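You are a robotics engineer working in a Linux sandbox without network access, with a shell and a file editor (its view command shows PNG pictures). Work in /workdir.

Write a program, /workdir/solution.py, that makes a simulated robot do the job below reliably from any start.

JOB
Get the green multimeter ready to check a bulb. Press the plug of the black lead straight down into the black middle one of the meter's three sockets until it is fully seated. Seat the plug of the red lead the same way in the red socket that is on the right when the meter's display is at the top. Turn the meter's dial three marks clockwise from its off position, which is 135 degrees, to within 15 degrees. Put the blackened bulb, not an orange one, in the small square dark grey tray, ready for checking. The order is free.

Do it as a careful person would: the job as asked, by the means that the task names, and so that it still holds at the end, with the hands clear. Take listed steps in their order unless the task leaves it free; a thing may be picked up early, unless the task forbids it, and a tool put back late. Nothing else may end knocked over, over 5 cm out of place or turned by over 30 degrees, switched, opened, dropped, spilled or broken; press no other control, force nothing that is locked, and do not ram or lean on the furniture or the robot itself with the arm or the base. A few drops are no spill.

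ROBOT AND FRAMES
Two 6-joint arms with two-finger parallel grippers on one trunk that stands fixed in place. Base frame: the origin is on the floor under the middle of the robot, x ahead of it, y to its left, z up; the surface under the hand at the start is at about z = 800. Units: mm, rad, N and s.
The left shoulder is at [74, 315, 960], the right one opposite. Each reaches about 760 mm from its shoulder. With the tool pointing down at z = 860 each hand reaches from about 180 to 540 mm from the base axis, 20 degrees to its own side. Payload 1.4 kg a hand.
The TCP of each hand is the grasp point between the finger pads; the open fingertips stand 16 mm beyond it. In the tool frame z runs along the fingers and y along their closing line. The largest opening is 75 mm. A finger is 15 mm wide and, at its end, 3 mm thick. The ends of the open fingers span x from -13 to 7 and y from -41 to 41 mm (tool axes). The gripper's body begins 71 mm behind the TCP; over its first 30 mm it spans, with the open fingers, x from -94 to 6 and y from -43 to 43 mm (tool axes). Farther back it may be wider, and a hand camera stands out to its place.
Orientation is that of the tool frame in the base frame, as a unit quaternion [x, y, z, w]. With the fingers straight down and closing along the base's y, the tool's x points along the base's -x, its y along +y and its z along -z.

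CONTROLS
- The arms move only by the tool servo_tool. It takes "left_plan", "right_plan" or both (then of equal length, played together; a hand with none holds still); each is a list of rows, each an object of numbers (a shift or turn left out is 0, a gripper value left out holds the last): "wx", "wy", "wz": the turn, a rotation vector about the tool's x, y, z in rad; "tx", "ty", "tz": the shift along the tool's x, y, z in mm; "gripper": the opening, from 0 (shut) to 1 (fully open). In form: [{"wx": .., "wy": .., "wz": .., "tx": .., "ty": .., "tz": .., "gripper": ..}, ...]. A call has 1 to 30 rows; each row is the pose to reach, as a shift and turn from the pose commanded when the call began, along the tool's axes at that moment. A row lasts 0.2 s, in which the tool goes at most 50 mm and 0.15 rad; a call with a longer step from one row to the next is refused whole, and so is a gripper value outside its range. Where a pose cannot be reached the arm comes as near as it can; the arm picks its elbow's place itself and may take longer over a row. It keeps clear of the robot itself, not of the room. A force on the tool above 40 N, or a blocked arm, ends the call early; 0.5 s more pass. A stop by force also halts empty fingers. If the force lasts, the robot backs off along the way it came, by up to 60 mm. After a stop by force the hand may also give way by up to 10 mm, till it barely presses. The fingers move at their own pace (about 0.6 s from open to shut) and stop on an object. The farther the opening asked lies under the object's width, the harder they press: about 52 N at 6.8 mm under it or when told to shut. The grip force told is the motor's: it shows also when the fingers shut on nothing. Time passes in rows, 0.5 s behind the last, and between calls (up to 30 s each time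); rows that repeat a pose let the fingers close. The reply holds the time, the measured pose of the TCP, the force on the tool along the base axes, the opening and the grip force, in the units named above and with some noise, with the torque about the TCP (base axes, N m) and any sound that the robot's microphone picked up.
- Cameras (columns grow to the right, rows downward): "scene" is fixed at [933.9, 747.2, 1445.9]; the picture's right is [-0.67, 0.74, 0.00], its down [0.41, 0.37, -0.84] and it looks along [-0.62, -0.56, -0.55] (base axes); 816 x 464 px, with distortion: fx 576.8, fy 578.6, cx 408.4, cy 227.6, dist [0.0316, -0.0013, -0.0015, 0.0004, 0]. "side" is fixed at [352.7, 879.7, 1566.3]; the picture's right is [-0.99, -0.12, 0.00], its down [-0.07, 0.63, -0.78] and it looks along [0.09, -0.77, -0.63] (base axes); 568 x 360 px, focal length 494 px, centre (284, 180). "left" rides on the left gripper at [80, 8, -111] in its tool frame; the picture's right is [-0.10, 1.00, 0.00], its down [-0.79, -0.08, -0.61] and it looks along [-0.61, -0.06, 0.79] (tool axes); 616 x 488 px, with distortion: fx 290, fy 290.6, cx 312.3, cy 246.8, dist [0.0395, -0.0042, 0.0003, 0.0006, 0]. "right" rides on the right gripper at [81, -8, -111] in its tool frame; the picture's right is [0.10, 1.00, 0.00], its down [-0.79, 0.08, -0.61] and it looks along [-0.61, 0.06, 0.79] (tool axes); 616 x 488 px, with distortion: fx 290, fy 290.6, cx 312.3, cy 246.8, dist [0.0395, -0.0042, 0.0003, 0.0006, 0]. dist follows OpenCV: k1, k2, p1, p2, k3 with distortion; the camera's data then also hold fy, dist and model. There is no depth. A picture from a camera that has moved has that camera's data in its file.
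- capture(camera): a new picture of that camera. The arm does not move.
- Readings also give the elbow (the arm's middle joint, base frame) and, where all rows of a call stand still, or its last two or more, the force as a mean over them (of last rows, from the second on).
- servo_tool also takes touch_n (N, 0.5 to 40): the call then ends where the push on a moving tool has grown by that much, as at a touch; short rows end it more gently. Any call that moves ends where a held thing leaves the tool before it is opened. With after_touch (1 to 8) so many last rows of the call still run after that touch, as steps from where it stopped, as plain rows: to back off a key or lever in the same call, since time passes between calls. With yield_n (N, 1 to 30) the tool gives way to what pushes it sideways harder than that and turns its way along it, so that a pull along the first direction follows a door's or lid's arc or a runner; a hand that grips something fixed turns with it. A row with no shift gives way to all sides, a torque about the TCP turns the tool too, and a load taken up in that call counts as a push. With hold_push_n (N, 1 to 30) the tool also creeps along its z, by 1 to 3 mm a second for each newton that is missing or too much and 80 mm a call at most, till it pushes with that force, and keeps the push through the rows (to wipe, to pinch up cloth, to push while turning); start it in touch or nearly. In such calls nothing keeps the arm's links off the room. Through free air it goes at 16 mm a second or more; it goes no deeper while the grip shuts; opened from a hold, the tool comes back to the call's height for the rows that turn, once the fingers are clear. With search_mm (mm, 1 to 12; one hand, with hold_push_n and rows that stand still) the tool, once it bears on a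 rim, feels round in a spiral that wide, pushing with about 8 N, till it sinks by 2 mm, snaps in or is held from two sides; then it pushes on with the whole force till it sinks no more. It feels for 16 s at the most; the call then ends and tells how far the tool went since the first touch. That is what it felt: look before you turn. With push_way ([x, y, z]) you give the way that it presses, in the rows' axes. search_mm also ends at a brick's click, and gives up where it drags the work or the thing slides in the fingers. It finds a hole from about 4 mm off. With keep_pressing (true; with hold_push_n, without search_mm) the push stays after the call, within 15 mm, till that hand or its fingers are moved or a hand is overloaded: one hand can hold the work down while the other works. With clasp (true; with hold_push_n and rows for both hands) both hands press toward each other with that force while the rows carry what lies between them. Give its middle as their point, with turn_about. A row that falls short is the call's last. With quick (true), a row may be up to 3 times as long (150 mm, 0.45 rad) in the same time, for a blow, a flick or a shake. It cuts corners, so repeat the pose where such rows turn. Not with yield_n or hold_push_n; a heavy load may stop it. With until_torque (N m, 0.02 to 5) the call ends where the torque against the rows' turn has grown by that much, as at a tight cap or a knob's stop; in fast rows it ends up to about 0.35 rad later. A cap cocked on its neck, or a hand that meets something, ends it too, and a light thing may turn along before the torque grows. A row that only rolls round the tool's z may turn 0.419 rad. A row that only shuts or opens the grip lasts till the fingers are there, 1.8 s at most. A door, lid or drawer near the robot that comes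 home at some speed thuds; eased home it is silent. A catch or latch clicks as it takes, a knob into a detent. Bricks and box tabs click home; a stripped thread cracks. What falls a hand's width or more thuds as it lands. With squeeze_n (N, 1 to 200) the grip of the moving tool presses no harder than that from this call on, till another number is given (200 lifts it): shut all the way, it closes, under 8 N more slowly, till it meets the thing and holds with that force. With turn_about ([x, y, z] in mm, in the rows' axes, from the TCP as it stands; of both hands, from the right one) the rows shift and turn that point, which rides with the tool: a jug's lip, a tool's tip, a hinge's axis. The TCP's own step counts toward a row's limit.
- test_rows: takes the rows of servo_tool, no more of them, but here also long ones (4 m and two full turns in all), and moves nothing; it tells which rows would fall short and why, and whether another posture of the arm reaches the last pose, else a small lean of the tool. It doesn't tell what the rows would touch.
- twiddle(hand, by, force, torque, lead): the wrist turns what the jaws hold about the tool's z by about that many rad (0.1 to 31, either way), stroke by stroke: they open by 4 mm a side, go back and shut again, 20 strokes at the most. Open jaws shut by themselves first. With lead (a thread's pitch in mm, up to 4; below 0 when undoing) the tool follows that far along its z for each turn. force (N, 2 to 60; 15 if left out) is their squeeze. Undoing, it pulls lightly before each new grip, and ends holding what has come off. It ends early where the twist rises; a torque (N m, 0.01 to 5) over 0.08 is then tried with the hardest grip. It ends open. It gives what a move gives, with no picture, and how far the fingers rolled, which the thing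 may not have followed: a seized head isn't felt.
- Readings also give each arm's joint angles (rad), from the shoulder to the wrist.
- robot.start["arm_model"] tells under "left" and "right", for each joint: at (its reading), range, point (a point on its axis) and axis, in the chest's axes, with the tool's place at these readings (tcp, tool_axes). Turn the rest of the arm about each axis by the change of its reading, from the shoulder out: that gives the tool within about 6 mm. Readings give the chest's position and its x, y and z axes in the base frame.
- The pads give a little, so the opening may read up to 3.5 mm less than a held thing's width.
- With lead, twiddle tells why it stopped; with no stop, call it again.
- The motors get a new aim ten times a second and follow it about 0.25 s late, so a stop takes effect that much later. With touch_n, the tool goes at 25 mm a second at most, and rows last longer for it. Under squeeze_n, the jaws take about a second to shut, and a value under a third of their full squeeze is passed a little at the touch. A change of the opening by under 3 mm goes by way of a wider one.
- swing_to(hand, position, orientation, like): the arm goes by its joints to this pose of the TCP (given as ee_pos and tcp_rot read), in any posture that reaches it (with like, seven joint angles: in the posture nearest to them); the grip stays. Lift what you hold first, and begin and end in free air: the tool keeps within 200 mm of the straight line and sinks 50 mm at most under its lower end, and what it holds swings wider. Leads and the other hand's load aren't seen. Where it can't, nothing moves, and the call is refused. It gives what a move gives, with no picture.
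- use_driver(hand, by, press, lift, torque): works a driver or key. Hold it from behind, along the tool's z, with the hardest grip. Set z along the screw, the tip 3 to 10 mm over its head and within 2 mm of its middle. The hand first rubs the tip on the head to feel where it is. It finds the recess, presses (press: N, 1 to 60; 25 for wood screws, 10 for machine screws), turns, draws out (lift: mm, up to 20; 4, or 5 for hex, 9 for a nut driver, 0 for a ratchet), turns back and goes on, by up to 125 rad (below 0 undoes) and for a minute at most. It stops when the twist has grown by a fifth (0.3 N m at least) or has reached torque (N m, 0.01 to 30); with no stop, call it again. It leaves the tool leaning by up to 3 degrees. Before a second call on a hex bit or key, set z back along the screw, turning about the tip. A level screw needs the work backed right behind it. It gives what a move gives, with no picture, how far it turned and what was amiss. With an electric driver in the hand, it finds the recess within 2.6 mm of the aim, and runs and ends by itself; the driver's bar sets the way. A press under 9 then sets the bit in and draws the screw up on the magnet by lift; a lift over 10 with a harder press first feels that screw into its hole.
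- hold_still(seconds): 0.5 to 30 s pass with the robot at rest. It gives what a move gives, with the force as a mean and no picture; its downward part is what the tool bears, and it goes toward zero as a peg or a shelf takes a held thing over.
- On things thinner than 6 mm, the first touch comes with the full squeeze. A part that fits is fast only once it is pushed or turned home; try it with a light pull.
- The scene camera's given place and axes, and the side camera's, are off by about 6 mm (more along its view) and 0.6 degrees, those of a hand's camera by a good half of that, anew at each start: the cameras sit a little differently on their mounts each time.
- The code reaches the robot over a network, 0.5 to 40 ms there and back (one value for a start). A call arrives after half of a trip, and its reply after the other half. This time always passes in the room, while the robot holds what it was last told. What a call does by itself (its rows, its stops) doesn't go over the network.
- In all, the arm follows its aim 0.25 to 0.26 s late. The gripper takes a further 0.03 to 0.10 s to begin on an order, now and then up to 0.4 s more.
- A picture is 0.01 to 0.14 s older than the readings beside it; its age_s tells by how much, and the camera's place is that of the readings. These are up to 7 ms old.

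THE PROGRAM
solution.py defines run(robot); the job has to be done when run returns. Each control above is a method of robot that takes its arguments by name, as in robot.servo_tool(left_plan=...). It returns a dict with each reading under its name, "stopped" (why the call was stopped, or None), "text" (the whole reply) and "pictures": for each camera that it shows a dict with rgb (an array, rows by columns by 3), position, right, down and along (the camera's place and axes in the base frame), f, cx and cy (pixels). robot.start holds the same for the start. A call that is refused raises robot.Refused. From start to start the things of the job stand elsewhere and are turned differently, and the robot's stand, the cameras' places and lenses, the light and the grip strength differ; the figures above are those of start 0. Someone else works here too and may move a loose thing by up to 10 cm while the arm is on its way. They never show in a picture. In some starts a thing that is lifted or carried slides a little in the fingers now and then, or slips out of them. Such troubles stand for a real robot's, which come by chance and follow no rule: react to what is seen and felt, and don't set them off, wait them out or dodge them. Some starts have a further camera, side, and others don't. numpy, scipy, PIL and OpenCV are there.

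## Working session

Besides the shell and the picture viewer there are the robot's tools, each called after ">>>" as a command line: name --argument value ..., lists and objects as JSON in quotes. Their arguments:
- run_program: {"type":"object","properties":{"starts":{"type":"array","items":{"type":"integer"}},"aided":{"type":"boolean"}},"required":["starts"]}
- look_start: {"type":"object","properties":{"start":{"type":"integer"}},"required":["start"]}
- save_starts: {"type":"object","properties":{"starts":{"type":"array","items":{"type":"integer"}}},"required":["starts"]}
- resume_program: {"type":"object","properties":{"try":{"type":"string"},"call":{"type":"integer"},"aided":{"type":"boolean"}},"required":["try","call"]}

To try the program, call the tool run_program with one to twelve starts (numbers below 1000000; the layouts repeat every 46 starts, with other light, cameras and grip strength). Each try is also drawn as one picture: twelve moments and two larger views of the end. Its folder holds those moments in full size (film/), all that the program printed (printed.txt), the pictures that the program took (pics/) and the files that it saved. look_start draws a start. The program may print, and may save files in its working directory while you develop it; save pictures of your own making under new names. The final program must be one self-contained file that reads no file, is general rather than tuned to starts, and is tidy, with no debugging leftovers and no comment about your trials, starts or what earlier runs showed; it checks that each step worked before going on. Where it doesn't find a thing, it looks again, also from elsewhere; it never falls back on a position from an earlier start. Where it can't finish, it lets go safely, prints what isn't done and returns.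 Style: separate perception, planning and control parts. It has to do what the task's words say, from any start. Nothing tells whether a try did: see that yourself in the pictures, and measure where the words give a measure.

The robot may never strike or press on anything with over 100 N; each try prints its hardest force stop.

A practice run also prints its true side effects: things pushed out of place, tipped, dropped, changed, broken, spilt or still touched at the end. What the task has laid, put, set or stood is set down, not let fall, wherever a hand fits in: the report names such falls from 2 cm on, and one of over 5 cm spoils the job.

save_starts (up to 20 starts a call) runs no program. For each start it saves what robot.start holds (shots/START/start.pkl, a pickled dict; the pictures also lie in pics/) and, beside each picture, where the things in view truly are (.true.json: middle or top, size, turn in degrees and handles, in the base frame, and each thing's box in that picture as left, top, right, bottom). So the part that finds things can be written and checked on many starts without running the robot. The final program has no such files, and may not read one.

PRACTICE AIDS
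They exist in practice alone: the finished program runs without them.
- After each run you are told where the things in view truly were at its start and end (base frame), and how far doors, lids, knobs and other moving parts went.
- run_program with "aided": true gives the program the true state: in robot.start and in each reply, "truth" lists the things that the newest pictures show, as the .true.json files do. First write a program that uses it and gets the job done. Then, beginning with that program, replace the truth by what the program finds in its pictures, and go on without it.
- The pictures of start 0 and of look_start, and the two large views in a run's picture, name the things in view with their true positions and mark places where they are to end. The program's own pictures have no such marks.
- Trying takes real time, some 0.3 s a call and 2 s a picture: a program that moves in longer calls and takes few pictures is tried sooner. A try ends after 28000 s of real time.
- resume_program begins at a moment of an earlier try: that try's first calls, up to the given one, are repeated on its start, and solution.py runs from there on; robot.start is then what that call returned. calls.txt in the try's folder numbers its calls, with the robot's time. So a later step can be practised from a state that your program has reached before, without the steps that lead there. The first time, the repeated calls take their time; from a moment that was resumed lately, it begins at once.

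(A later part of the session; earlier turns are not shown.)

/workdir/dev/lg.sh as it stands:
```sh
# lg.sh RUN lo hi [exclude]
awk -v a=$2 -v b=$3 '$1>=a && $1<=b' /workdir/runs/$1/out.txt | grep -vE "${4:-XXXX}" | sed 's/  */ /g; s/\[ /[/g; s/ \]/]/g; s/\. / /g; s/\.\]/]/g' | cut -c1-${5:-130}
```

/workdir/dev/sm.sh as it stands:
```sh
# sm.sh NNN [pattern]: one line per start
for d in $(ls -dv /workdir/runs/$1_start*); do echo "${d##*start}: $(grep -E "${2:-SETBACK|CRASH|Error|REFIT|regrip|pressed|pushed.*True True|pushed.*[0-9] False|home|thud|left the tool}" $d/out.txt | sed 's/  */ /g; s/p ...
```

>>> run_program --starts '[102,98,99,100,104,105,106,15,17,18,19,22]' --aided true

```text
start 102: the program ran to its end; ended at 259 s after 168 calls; force stops 0; side effects: bench meter was pushed out of place; bench meter red plug is still touched; picture: runs/014_start102/film.png
truly, at the start (base frame, mm): black lead plug middle [525.0, 264.0, 816.0], turned 75.0 degrees; green multimeter middle [624.0, 43.0, 819.0], turned 89.0 degrees; red lead plug middle [508.0, 221.0, 816.0], turned 49.0 degrees; green multimeter dial middle [641.0, 43.0, 843.0], turned to 0.0 degrees (shut 0.0, open 180.0); blackened bulb middle [580.0, -101.0, 811.0], turned -90.0 degrees; small tray middle [404.0, -21.0, 810.0], turned 178.0 degrees; blue ring lug middle [641.0, -376.0, 803.0], turned -85.0 degrees; relay middle [660.0, -250.0, 820.0], turned -40.0 degrees; left bench drawer middle [505.0, 140.0, 684.0], slid to 0.0 (shut 0.0, open 320.0); green ring lug middle [675.0, -364.0, 803.0], turned -89.0 degrees; black bench probe middle [678.0, 266.0, 805.0], turned 174.0 degrees; green multimeter rel button middle [598.0, 69.0, 840.0], slid to -0.0 (shut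 0.0, open 2.0); green multimeter max button middle [598.0, 52.0, 840.0], slid to -0.0 (shut 0.0, open 2.0); yellow ring lug middle [709.0, -352.0, 803.0], turned -93.0 degrees; right bench drawer middle [505.0, -540.0, 684.0], slid to 0.0 (shut 0.0, open 320.0); indicator bulb middle [707.0, 382.0, 811.0], turned -50.0 degrees
truly, at the end (base frame, mm): black lead plug middle [532.0, 279.0, 805.0], turned 85.0 degrees; green multimeter middle [538.0, 42.0, 819.0], turned 91.0 degrees; red lead plug middle [626.0, 66.0, 853.0], turned 98.0 degrees; green multimeter dial middle [555.0, 42.0, 843.0], turned to 45.2 degrees (shut 0.0, open 180.0); blackened bulb middle [395.0, -16.0, 815.0], turned -155.0 degrees; small tray middle [387.0, -24.0, 810.0], turned -174.0 degrees; green multimeter rel button middle [511.0, 67.0, 840.0], slid to -0.0 (shut 0.0, open 2.0); green multimeter max button middle [511.0, 50.0, 840.0], slid to -0.0 (shut 0.0, open 2.0); green multimeter light button middle [512.0, 33.0, 840.0], slid to -0.0 (shut 0.0, open 2.0); green multimeter hold button middle [512.0, 17.0, 840.0], slid to -0.0 (shut 0.0, open 2.0); red bench probe middle [678.0, 154.0, 805.0], turned -174.0 degrees; blown fuse middle [669.0, -63.0, 802.0], turned -30.0 degrees; car fuse middle [737.0, -51.0, 802.0], turned -60.0 degrees; relay middle [680.0, -120.0, 820.0], turned -76.0 degrees; red bench lead middle [791.0, 171.0, 809.0]; black bench probe middle [677.0, 264.0, 805.0], turned 174.0 degrees
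truly, parts that move: green multimeter dial turns from 0 (shut) to 180 (open) degrees: 0 at the start, 0 to 45.4 on the way, 45.2 at the end; left bench drawer slides from 0 (shut) to 320 (open) mm: 0 at the start, 0 to 0 on the way, 0 at the end; green multimeter rel button slides from 0 (shut) to 2 (open) mm: -0 at the start, -0 to -0 on the way, -0 at the end; green multimeter max button slides from 0 (shut) to 2 (open) mm: -0 at the start, -0 to -0 on the way, -0 at the end; right bench drawer slides from 0 (shut) to 320 (open) mm: 0 at the start, 0 to 0 on the way, 0 at the end; green multimeter light button slides from 0 (shut) to 2 (open) mm: -0 at the start, -0 to -0 on the way, -0 at the end; green multimeter hold button slides from 0 (shut) to 2 (open) mm: -0 at the start, -0 to -0 on the way, -0 at the end; tester power switch turns from -16 (shut) to 16 (open) degrees: -16 at the start, -16 to -16 on the way, -16 at the end

start 98: the program ran to its end; ended at 187 s after 104 calls; force stops 0; side effects: bench meter red plug is still touched; picture: runs/014_start98/film.png
truly, at the start (base frame, mm): 
truly, at the end (base frame, mm): 
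truly, parts that move: green multimeter dial turns from 0 (shut) to 180 (open) degrees: 0 at the start, 0 to 134.6 on the way, 134.6 at the end; green multimeter light button slides from 0 (shut) to 2 (open) mm: -0 at the start, -0 to -0 on the way, -0 at the end; green multimeter hold button slides from 0 (shut) to 2 (open) mm: -0 at the start, -0 to -0 on the way, -0 at the end; green multimeter max button slides from 0 (shut) to 2 (open) mm: -0 at the start, -0 to -0 on the way, -0 at the end; green multimeter rel button slides from 0 (shut) to 2 (open) mm: -0 at the start, -0 to -0 on the way, -0 at the end; left bench drawer slides from 0 (shut) to 320 (open) mm: 0 at the start, 0 to 0 on the way, 0 at the end

start 99: the program ran to its end; ended at 166 s after 96 calls; force stops 0; side effects: bench meter red plug is still touched; picture: runs/014_start99/film.png
truly, at the start (base frame, mm): 
truly, at the end (base frame, mm): black lead plug middle [590.0, 329.0, 816.0], turned -150.0 degrees; green multimeter middle [468.0, 27.0, 819.0], turned -15.0 degrees; red lead plug middle [477.0, -54.0, 853.0], turned 88.0 degrees; green multimeter dial middle [464.0, 11.0, 843.0], turned to 134.9 degrees (shut 0.0, open 180.0); blackened bulb middle [483.0, -235.0, 815.0], turned -5.0 degrees; small tray middle [480.0, -231.0, 810.0], turned 19.0 degrees; green multimeter rel button middle [499.0, 46.0, 840.0], slid to -0.0 (shut 0.0, open 2.0); green multimeter max button middle [483.0, 50.0, 840.0], slid to -0.0 (shut 0.0, open 2.0); green multimeter light button middle [467.0, 55.0, 840.0], slid to -0.0 (shut 0.0, open 2.0); green multimeter hold button middle [451.0, 59.0, 840.0], slid to -0.0 (shut 0.0, open 2.0); blown fuse middle [669.0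, -113.0, 802.0], turned -30.0 degrees; left bench drawer middle [505.0, 90.0, 684.0], slid to 0.0 (shut 0.0, open 320.0); relay middle [680.0, -170.0, 820.0], turned -76.0 degrees; red bench probe middle [677.0, 105.0, 805.0], turned -177.0 degrees; car fuse middle [737.0, -101.0, 802.0], turned -60.0 degrees; red bench lead middle [723.0, 53.0, 810.0]
truly, parts that move: green multimeter dial turns from 0 (shut) to 180 (open) degrees: 0 at the start, 0 to 134.9 on the way, 134.9 at the end; green multimeter hold button slides from 0 (shut) to 2 (open) mm: -0 at the start, -0 to -0 on the way, -0 at the end; green multimeter light button slides from 0 (shut) to 2 (open) mm: -0 at the start, -0 to -0 on the way, -0 at the end; right bench drawer slides from 0 (shut) to 320 (open) mm: 0 at the start, 0 to 0 on the way, 0 at the end; green multimeter max button slides from 0 (shut) to 2 (open) mm: -0 at the start, -0 to -0 on the way, -0 at the end; green multimeter rel button slides from 0 (shut) to 2 (open) mm: -0 at the start, -0 to -0 on the way, -0 at the end; left bench drawer slides from 0 (shut) to 320 (open) mm: 0 at the start, 0 to 0 on the way, 0 at the end

start 100: the program ran to its end; ended at 138 s after 79 calls; force stops 0; side effects: bench meter red plug is still touched; picture: runs/014_start100/film.png
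truly, at the start (base frame, mm): 
truly, at the end (base frame, mm): black lead plug middle [530.0, 203.0, 816.0], turned -146.0 degrees; green multimeter middle [452.0, 63.0, 819.0], turned 18.0 degrees; red lead plug middle [492.0, -3.0, 854.0], turned -114.0 degrees; green multimeter dial middle [457.0, 47.0, 843.0], turned to 135.1 degrees (shut 0.0, open 180.0); blackened bulb middle [431.0, -268.0, 815.0], turned -65.0 degrees; small tray middle [415.0, -270.0, 810.0], turned 73.0 degrees; green multimeter rel button middle [468.0, 96.0, 840.0], slid to -0.0 (shut 0.0, open 2.0); green multimeter max button middle [452.0, 91.0, 840.0], slid to -0.0 (shut 0.0, open 2.0); green multimeter light button middle [436.0, 86.0, 840.0], slid to -0.0 (shut 0.0, open 2.0); green multimeter hold button middle [420.0, 81.0, 840.0], slid to -0.0 (shut 0.0, open 2.0); left bench drawer middle [505.0, 40.0, 684.0], slid to 0.0 (shut 0.0, open 320.0); red bench lead middle [679.0, 30.0, 814.0]; red bench probe middle [674.0, 52.0, 805.0], turned -175.0 degrees; blown fuse middle [669.0, -163.0, 802.0], turned -30.0 degrees; black bench probe middle [678.0, 166.0, 805.0], turned 174.0 degrees; relay middle [680.0, -220.0, 820.0], turned -76.0 degrees
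truly, parts that move: green multimeter dial turns from 0 (shut) to 180 (open) degrees: 0 at the start, 0 to 135.6 on the way, 135.1 at the end; green multimeter hold button slides from 0 (shut) to 2 (open) mm: -0 at the start, -0 to -0 on the way, -0 at the end; green multimeter light button slides from 0 (shut) to 2 (open) mm: -0 at the start, -0 to -0 on the way, -0 at the end; green multimeter max button slides from 0 (shut) to 2 (open) mm: -0 at the start, -0 to -0 on the way, -0 at the end; green multimeter rel button slides from 0 (shut) to 2 (open) mm: -0 at the start, -0 to -0 on the way, -0 at the end; left bench drawer slides from 0 (shut) to 320 (open) mm: 0 at the start, 0 to 0 on the way, 0 at the end

start 104: the program ran to its end; ended at 190 s after 107 calls; force stops 0; side effects: bench meter red plug is still touched; picture: runs/014_start104/film.png
truly, at the start (base frame, mm): 
truly, at the end (base frame, mm): 
truly, parts that move: green multimeter dial turns from 0 (shut) to 180 (open) degrees: 0 at the start, 0 to 135.2 on the way, 135.1 at the end; green multimeter rel button slides from 0 (shut) to 2 (open) mm: -0 at the start, -0 to -0 on the way, -0 at the end; green multimeter max button slides from 0 (shut) to 2 (open) mm: -0 at the start, -0 to -0 on the way, -0 at the end; green multimeter light button slides from 0 (shut) to 2 (open) mm: -0 at the start, -0 to -0 on the way, -0 at the end; green multimeter hold button slides from 0 (shut) to 2 (open) mm: -0 at the start, -0 to -0 on the way, -0 at the end; tester power switch turns from -16 (shut) to 16 (open) degrees: -16 at the start, -16 to -16 on the way, -16 at the end

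start 105: the program ran to its end; ended at 173 s after 101 calls; force stops 0; side effects: bench meter red plug is still touched; picture: runs/014_start105/film.png
truly, at the start (base frame, mm): black lead plug middle [614.0, 331.0, 816.0], turned -11.0 degrees; green multimeter middle [516.0, 89.0, 819.0], turned 2.0 degrees; red lead plug middle [519.0, 246.0, 815.0], turned -102.0 degrees; green multimeter dial middle [517.0, 72.0, 843.0], turned to 0.0 degrees (shut 0.0, open 180.0); blackened bulb middle [580.0, -101.0, 811.0], turned -90.0 degrees; small tray middle [475.0, -142.0, 810.0], turned 79.0 degrees; green multimeter hold button middle [490.0, 114.0, 840.0], slid to -0.0 (shut 0.0, open 2.0); green multimeter light button middle [507.0, 115.0, 840.0], slid to -0.0 (shut 0.0, open 2.0); green multimeter max button middle [524.0, 115.0, 840.0], slid to -0.0 (shut 0.0, open 2.0); green multimeter rel button middle [541.0, 116.0, 840.0], slid to -0.0 (shut 0.0, open 2.0); blue ring lug middle [641.0, -376.0, 803.0], turned -85.0 degrees; left bench drawer middle [505.0, 140.0, 684.0], slid to 0.0 (shut 0.0, open 320.0); relay middle [660.0, -250.0, 820.0], turned -40.0 degrees; black bench probe middle [678.0, 266.0, 805.0], turned 174.0 degrees; green ring lug middle [675.0, -364.0, 803.0], turned -89.0 degrees; red bench probe middle [678.0, 155.0, 805.0], turned -174.0 degrees
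truly, at the end (base frame, mm): black lead plug middle [614.0, 331.0, 816.0], turned -11.0 degrees; green multimeter middle [515.0, 89.0, 819.0], turned 3.0 degrees; red lead plug middle [535.0, 18.0, 852.0], turned -133.0 degrees; green multimeter dial middle [516.0, 72.0, 843.0], turned to 134.7 degrees (shut 0.0, open 180.0); blackened bulb middle [482.0, -138.0, 815.0], turned -107.0 degrees; small tray middle [475.0, -142.0, 810.0], turned 79.0 degrees; green multimeter rel button middle [539.0, 116.0, 840.0], slid to -0.0 (shut 0.0, open 2.0); green multimeter max button middle [523.0, 116.0, 840.0], slid to -0.0 (shut 0.0, open 2.0); green multimeter light button middle [506.0, 115.0, 840.0], slid to -0.0 (shut 0.0, open 2.0); green multimeter hold button middle [489.0, 114.0, 840.0], slid to -0.0 (shut 0.0, open 2.0); blown fuse middle [669.0, -63.0, 802.0], turned -30.0 degrees; red bench probe middle [668.0, 115.0, 805.0], turned -157.0 degrees; red bench lead middle [691.0, 108.0, 814.0]; relay middle [680.0, -120.0, 820.0], turned -76.0 degrees; car fuse middle [737.0, -51.0, 802.0], turned -60.0 degrees; left bench drawer middle [505.0, 140.0, 684.0], slid to 0.0 (shut 0.0, open 320.0)
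truly, parts that move: green multimeter dial turns from 0 (shut) to 180 (open) degrees: 0 at the start, 0 to 134.7 on the way, 134.7 at the end; green multimeter hold button slides from 0 (shut) to 2 (open) mm: -0 at the start, -0 to -0 on the way, -0 at the end; green multimeter light button slides from 0 (shut) to 2 (open) mm: -0 at the start, -0 to -0 on the way, -0 at the end; green multimeter max button slides from 0 (shut) to 2 (open) mm: -0 at the start, -0 to -0 on the way, -0 at the end; green multimeter rel button slides from 0 (shut) to 2 (open) mm: -0 at the start, -0 to -0 on the way, -0 at the end; left bench drawer slides from 0 (shut) to 320 (open) mm: 0 at the start, 0 to 0 on the way, 0 at the end; right bench drawer slides from 0 (shut) to 320 (open) mm: 0 at the start, 0 to 0 on the way, 0 at the end

start 106: the program ran to its end; ended at 252 s after 132 calls; force stops 0; side effects: bench meter red plug is still touched; picture: runs/014_start106/film.png
truly, at the start (base frame, mm): 
truly, at the end (base frame, mm): black lead plug middle [444.0, 91.0, 816.0], turned -25.0 degrees; green multimeter middle [530.0, -31.0, 819.0], turned 89.0 degrees; red lead plug middle [606.0, -10.0, 854.0], turned -89.0 degrees; green multimeter dial middle [547.0, -32.0, 843.0], turned to 134.9 degrees (shut 0.0, open 180.0); blackened bulb middle [407.0, -218.0, 815.0], turned -122.0 degrees; small tray middle [404.0, -220.0, 810.0], turned -171.0 degrees; red bench probe middle [629.0, 53.0, 805.0], turned -173.0 degrees; green multimeter max button middle [504.0, -22.0, 840.0], slid to -0.0 (shut 0.0, open 2.0); green multimeter light button middle [504.0, -39.0, 840.0], slid to -0.0 (shut 0.0, open 2.0); green multimeter hold button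 middle [504.0, -56.0, 840.0], slid to -0.0 (shut 0.0, open 2.0); red bench lead middle [708.0, 47.0, 812.0]; black bench lead middle [667.0, 118.0, 804.0]; blown fuse middle [619.0, -163.0, 802.0], turned -30.0 degrees; car fuse middle [687.0, -151.0, 802.0], turned -60.0 degrees; black bench probe middle [627.0, 167.0, 805.0], turned 174.0 degrees; relay middle [630.0, -220.0, 820.0], turned -76.0 degrees
truly, parts that move: green multimeter dial turns from 0 (shut) to 180 (open) degrees: 0 at the start, 0 to 134.9 on the way, 134.9 at the end; green multimeter max button slides from 0 (shut) to 2 (open) mm: -0 at the start, -0 to -0 on the way, -0 at the end; green multimeter light button slides from 0 (shut) to 2 (open) mm: -0 at the start, -0 to -0 on the way, -0 at the end; green multimeter rel button slides from 0 (shut) to 2 (open) mm: -0 at the start, -0 to -0 on the way, -0 at the end; green multimeter hold button slides from 0 (shut) to 2 (open) mm: -0 at the start, -0 to -0 on the way, -0 at the end

start 15: the program ran to its end; ended at 185 s after 111 calls; force stops 0; side effects: bench meter red plug is still touched; picture: runs/014_start15/film.png
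truly, at the start (base frame, mm): 
truly, at the end (base frame, mm): black lead plug middle [401.0, 160.0, 816.0], turned 95.0 degrees; green multimeter middle [509.0, -7.0, 819.0], turned -102.0 degrees; red lead plug middle [435.0, -13.0, 853.0], turned 85.0 degrees; green multimeter dial middle [492.0, -4.0, 843.0], turned to 134.9 degrees (shut 0.0, open 180.0); blackened bulb middle [314.0, -80.0, 815.0], turned 160.0 degrees; small tray middle [301.0, -84.0, 810.0], turned 98.0 degrees; green multimeter rel button middle [529.0, -38.0, 840.0], slid to -0.0 (shut 0.0, open 2.0); green multimeter max button middle [532.0, -21.0, 840.0], slid to -0.0 (shut 0.0, open 2.0); green multimeter light button middle [536.0, -5.0, 840.0], slid to -0.0 (shut 0.0, open 2.0); green multimeter hold button middle [539.0, 12.0, 840.0], slid to -0.0 (shut 0.0, open 2.0); blown fuse middle [569.0, -113.0, 802.0], turned -30.0 degrees; red bench probe middle [582.0, 83.0, 805.0], turned -167.0 degrees; relay middle [580.0, -170.0, 820.0], turned -76.0 degrees; car fuse middle [637.0, -101.0, 802.0], turned -60.0 degrees; red bench lead middle [658.0, 62.0, 818.0]; black bench probe middle [577.0, 217.0, 805.0], turned 174.0 degrees
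truly, parts that move: green multimeter dial turns from 0 (shut) to 180 (open) degrees: 0 at the start, 0 to 134.9 on the way, 134.9 at the end; green multimeter light button slides from 0 (shut) to 2 (open) mm: -0 at the start, -0 to -0 on the way, -0 at the end; green multimeter max button slides from 0 (shut) to 2 (open) mm: -0 at the start, -0 to -0 on the way, -0 at the end; green multimeter hold button slides from 0 (shut) to 2 (open) mm: -0 at the start, -0 to -0 on the way, -0 at the end; green multimeter rel button slides from 0 (shut) to 2 (open) mm: -0 at the start, -0 to -0 on the way, -0 at the end; left bench drawer slides from 0 (shut) to 320 (open) mm: 0 at the start, 0 to 0 on the way, 0 at the end; tester power switch turns from -16 (shut) to 16 (open) degrees: -16 at the start, -16 to -16 on the way, -16 at the end

start 17: the program ran to its end; ended at 196 s after 108 calls; force stops 0; side effects: bench meter red plug is still touched; picture: runs/014_start17/film.png
truly, at the start (base frame, mm): black lead plug middle [613.0, 312.0, 816.0], turned -172.0 degrees; green multimeter middle [488.0, 24.0, 819.0], turned 86.0 degrees; red lead plug middle [554.0, 148.0, 816.0], turned -52.0 degrees; green multimeter dial middle [505.0, 23.0, 843.0], turned to 0.0 degrees (shut 0.0, open 180.0); blackened bulb middle [580.0, -151.0, 811.0], turned -90.0 degrees; small tray middle [425.0, -186.0, 810.0], turned -44.0 degrees; green multimeter rel button middle [464.0, 51.0, 840.0], slid to -0.0 (shut 0.0, open 2.0); relay middle [660.0, -300.0, 820.0], turned -40.0 degrees; green multimeter max button middle [463.0, 34.0, 840.0], slid to -0.0 (shut 0.0, open 2.0); blue ring lug middle [641.0, -426.0, 803.0], turned -85.0 degrees; green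 multimeter light button middle [461.0, 17.0, 840.0], slid to -0.0 (shut 0.0, open 2.0); green multimeter hold button middle [460.0, 1.0, 840.0], slid to -0.0 (shut 0.0, open 2.0); green ring lug middle [675.0, -414.0, 803.0], turned -89.0 degrees; black bench probe middle [678.0, 216.0, 805.0], turned 174.0 degrees; left bench drawer middle [505.0, 90.0, 684.0], slid to 0.0 (shut 0.0, open 320.0); relay middle [680.0, -170.0, 820.0], turned -76.0 degrees
truly, at the end (base frame, mm): black lead plug middle [613.0, 312.0, 816.0], turned -172.0 degrees; green multimeter middle [488.0, 23.0, 819.0], turned 89.0 degrees; red lead plug middle [578.0, 39.0, 852.0], turned 56.0 degrees; green multimeter dial middle [505.0, 23.0, 843.0], turned to 135.0 degrees (shut 0.0, open 180.0); blackened bulb middle [440.0, -182.0, 815.0], turned -150.0 degrees; small tray middle [425.0, -186.0, 810.0], turned -44.0 degrees; green multimeter rel button middle [462.0, 49.0, 840.0], slid to -0.0 (shut 0.0, open 2.0); green multimeter max button middle [462.0, 32.0, 840.0], slid to -0.0 (shut 0.0, open 2.0); green multimeter light button middle [462.0, 15.0, 840.0], slid to -0.0 (shut 0.0, open 2.0); green multimeter hold button middle [461.0, -2.0, 840.0], slid to -0.0 (shut 0.0, open 2.0); red bench probe middle [695.0, 121.0, 805.0], turned 174.0 degrees; blown fuse middle [669.0, -113.0, 802.0], turned -30.0 degrees; left bench drawer middle [505.0, 90.0, 684.0], slid to 0.0 (shut 0.0, open 320.0); red bench lead middle [758.0, 113.0, 806.0]; black bench probe middle [678.0, 216.0, 805.0], turned 174.0 degrees; car fuse middle [737.0, -101.0, 802.0], turned -60.0 degrees
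truly, parts that move: green multimeter dial turns from 0 (shut) to 180 (open) degrees: 0 at the start, 0 to 135 on the way, 135 at the end; green multimeter rel button slides from 0 (shut) to 2 (open) mm: -0 at the start, -0 to -0 on the way, -0 at the end; green multimeter max button slides from 0 (shut) to 2 (open) mm: -0 at the start, -0 to -0 on the way, -0 at the end; green multimeter light button slides from 0 (shut) to 2 (open) mm: -0 at the start, -0 to -0 on the way, -0 at the end; green multimeter hold button slides from 0 (shut) to 2 (open) mm: -0 at the start, -0 to -0 on the way, -0 at the end; left bench drawer slides from 0 (shut) to 320 (open) mm: 0 at the start, 0 to 0 on the way, 0 at the end; right bench drawer slides from 0 (shut) to 320 (open) mm: 0 at the start, 0 to 0 on the way, 0 at the end

start 18: the program ran to its end; ended at 144 s after 87 calls; force stops 0; side effects: bench meter red plug is still touched; picture: runs/014_start18/film.png
truly, at the start (base frame, mm): black lead plug middle [680.0, 270.0, 816.0], turned -136.0 degrees; green multimeter middle [444.0, 97.0, 819.0], turned -3.0 degrees; red lead plug middle [532.0, 170.0, 816.0], turned -175.0 degrees; green multimeter dial middle [443.0, 80.0, 843.0], turned to 0.0 degrees (shut 0.0, open 180.0); blackened bulb middle [580.0, -151.0, 811.0], turned -90.0 degrees; small tray middle [457.0, -96.0, 810.0], turned 127.0 degrees; green multimeter hold button middle [420.0, 125.0, 840.0], slid to -0.0 (shut 0.0, open 2.0); green multimeter light button middle [437.0, 124.0, 840.0], slid to -0.0 (shut 0.0, open 2.0); green multimeter max button middle [454.0, 123.0, 840.0], slid to -0.0 (shut 0.0, open 2.0); green multimeter rel button middle [471.0, 122.0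, 840.0], slid to -0.0 (shut 0.0, open 2.0); relay middle [660.0, -300.0, 820.0], turned -40.0 degrees; blue ring lug middle [641.0, -426.0, 803.0], turned -85.0 degrees; green ring lug middle [675.0, -414.0, 803.0], turned -89.0 degrees; black bench probe middle [678.0, 216.0, 805.0], turned 174.0 degrees; left bench drawer middle [505.0, 90.0, 684.0], slid to 0.0 (shut 0.0, open 320.0); relay middle [680.0, -170.0, 820.0], turned -76.0 degrees
truly, at the end (base frame, mm): black lead plug middle [680.0, 270.0, 816.0], turned -136.0 degrees; green multimeter middle [444.0, 97.0, 819.0], turned -3.0 degrees; red lead plug middle [472.0, 19.0, 851.0], turned 93.0 degrees; green multimeter dial middle [444.0, 80.0, 843.0], turned to 135.0 degrees (shut 0.0, open 180.0); blackened bulb middle [470.0, -93.0, 815.0], turned -71.0 degrees; small tray middle [457.0, -96.0, 810.0], turned 127.0 degrees; green multimeter rel button middle [471.0, 122.0, 840.0], slid to -0.0 (shut 0.0, open 2.0); green multimeter max button middle [454.0, 123.0, 840.0], slid to -0.0 (shut 0.0, open 2.0); green multimeter light button middle [437.0, 124.0, 840.0], slid to -0.0 (shut 0.0, open 2.0); green multimeter hold button middle [420.0, 125.0, 840.0], slid to -0.0 (shut 0.0, open 2.0); left bench drawer middle [505.0, 90.0, 684.0], slid to 0.0 (shut 0.0, open 320.0); red bench probe middle [665.0, 45.0, 805.0], turned -148.0 degrees; blown fuse middle [669.0, -113.0, 802.0], turned -30.0 degrees; red bench lead middle [709.0, 73.0, 811.0]; relay middle [680.0, -170.0, 820.0], turned -76.0 degrees; black bench probe middle [678.0, 216.0, 805.0], turned 174.0 degrees
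truly, parts that move: green multimeter dial turns from 0 (shut) to 180 (open) degrees: 0 at the start, 0 to 135.1 on the way, 135 at the end; green multimeter hold button slides from 0 (shut) to 2 (open) mm: -0 at the start, -0 to -0 on the way, -0 at the end; green multimeter light button slides from 0 (shut) to 2 (open) mm: -0 at the start, -0 to -0 on the way, -0 at the end; green multimeter max button slides from 0 (shut) to 2 (open) mm: -0 at the start, -0 to -0 on the way, -0 at the end; green multimeter rel button slides from 0 (shut) to 2 (open) mm: -0 at the start, -0 to -0 on the way, -0 at the end; left bench drawer slides from 0 (shut) to 320 (open) mm: 0 at the start, 0 to 0 on the way, 0 at the end; right bench drawer slides from 0 (shut) to 320 (open) mm: 0 at the start, 0 to 0 on the way, 0 at the end; tester power switch turns from -16 (shut) to 16 (open) degrees: -16 at the start, -16 to -16 on the way, -16 at the end

start 19: the program ran to its end; ended at 152 s after 87 calls; force stops 0; side effects: bench meter red plug is still touched; picture: runs/014_start19/film.png
truly, at the start (base frame, mm): 
truly, at the end (base frame, mm): 
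truly, parts that move: green multimeter dial turns from 0 (shut) to 180 (open) degrees: 0 at the start, 0 to 135 on the way, 135 at the end; green multimeter light button slides from 0 (shut) to 2 (open) mm: -0 at the start, -0 to -0 on the way, -0 at the end; green multimeter hold button slides from 0 (shut) to 2 (open) mm: -0 at the start, -0 to -0 on the way, -0 at the end; green multimeter max button slides from 0 (shut) to 2 (open) mm: -0 at the start, -0 to -0 on the way, -0 at the end; green multimeter rel button slides from 0 (shut) to 2 (open) mm: -0 at the start, -0 to -0 on the way, -0 at the end

start 22: the program ran to its end; ended at 187 s after 103 calls; force stops 0; side effects: bench meter red plug is still touched; picture: runs/014_start22/film.png
truly, at the start (base frame, mm): black lead plug middle [722.0, 219.0, 816.0], turned -38.0 degrees; green multimeter middle [475.0, 58.0, 819.0], turned 93.0 degrees; red lead plug middle [546.0, 154.0, 815.0], turned -76.0 degrees; green multimeter dial middle [492.0, 59.0, 843.0], turned to 0.0 degrees (shut 0.0, open 180.0); blackened bulb middle [580.0, -101.0, 811.0], turned -90.0 degrees; small tray middle [452.0, -206.0, 810.0], turned 176.0 degrees; green multimeter rel button middle [448.0, 82.0, 840.0], slid to -0.0 (shut 0.0, open 2.0); green multimeter max button middle [448.0, 65.0, 840.0], slid to -0.0 (shut 0.0, open 2.0); green multimeter light button middle [449.0, 48.0, 840.0], slid to -0.0 (shut 0.0, open 2.0); blue ring lug middle [641.0, -376.0, 803.0], turned -85.0 degrees; green multimeter hold button middle [450.0, 32.0, 840.0], slid to -0.0 (shut 0.0, open 2.0); relay middle [660.0, -250.0, 820.0], turned -40.0 degrees; left bench drawer middle [505.0, 140.0, 684.0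], slid to 0.0 (shut 0.0, open 320.0); green ring lug middle [675.0, -364.0, 803.0], turned -89.0 degrees; black bench probe middle [676.0, 269.0, 805.0], turned 172.0 degrees; yellow ring lug middle [709.0, -352.0, 803.0], turned -93.0 degrees
truly, at the end (base frame, mm): 
truly, parts that move: green multimeter dial turns from 0 (shut) to 180 (open) degrees: 0 at the start, 0 to 134.6 on the way, 134.6 at the end; green multimeter rel button slides from 0 (shut) to 2 (open) mm: -0 at the start, -0 to -0 on the way, -0 at the end; green multimeter max button slides from 0 (shut) to 2 (open) mm: -0 at the start, -0 to -0 on the way, -0 at the end; green multimeter light button slides from 0 (shut) to 2 (open) mm: -0 at the start, -0 to -0 on the way, -0 at the end; green multimeter hold button slides from 0 (shut) to 2 (open) mm: -0 at the start, -0 to -0 on the way, -0 at the end; left bench drawer slides from 0 (shut) to 320 (open) mm: 0 at the start, 0 to 0 on the way, 0 at the end; right bench drawer slides from 0 (shut) to 320 (open) mm: 0 at the start, 0 to 0 on the way, 0 at the end
```

```bash
cd /workdir/dev; tail -8 ../runs/014_start19/out.txt | cut -c1-160; sh sm.sh 014 "SETBACK|expected" | cut -c1-300; sh lg.sh 014_start102 30 160 "meter fit|settled|follow|spot" 100
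```

```text
  File "solution.py", line 119, in arm_chain
    shoulder = frame(arm_root(hand)) @ turn("z", joints[0]) @ frame((SHOULDER_OUT, 0, 0))
                                       ~~~~^^^^^^^^^^^^^^^^
  File "solution.py", line 54, in turn
    pose[i, i] = pose[j, j] = np.cos(angle)
    ~~~~^^^^^^
ValueError: setting an array element with a sequence.

15: 
17: 
18: 
19: 
22: 
98: 
99: 
100: 
102: 70 SETBACK the dial is out of reach;76 SETBACK the dial is out of reach;80 SETBACK the dial is out of reach;84 SETBACK the dial is out of reach;
104: 
105: 
106: 
30 TRUE blackened bulb [412.0, -17.0, 846.0] -149.0 79
32 TRUE blackened bulb [413.0, -15.0, 819.0] -148.0 80
52 STEP the dial is not set
56 mount left 0.84 [83.3 12.2 -116.9]
57 dial -3
57 stroke left 60 4 lean 50
63 grip left 39.7 30.2
64 reply heard: click
70 dial 42
70 SETBACK the dial is out of reach
72 STEP the dial is not set
74 dial None
76 dial 42
76 SETBACK the dial is out of reach
78 STEP the dial is not set
80 dial 42
80 SETBACK the dial is out of reach
82 STEP the dial is not set
84 dial 42
84 SETBACK the dial is out of reach
86 STEP the red plug is not seated
90 dial 42
90 stroke right 28 11 lean 50
102 grip right 0.0 25.0
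107 dial 44
107 stroke right 28 10 lean 50
113 grip right 7.8 29.6
114 TRUE green multimeter [538.0, 42.0, 819.0] 91.0 0
114 TRUE blackened bulb [395.0, -16.0, 815.0] -155.0 81
114 TRUE small tray [387.0, -24.0, 810.0] -174.0 0
122 dial 45
145 plug grasp lean 45 skew 0 trail 0 tail -42
154 grip left 8.9 51.2
155 TRUE red lead plug [505.0, 221.0, 877.0] 49.0 9
156 TRUE black lead plug [532.0, 279.0, 805.0] 87.0 75
156 TRUE red lead plug [623.0, 69.0, 889.0] 97.0 2
158 TRUE red lead plug [625.0, 66.0, 865.0] 98.0 2
```

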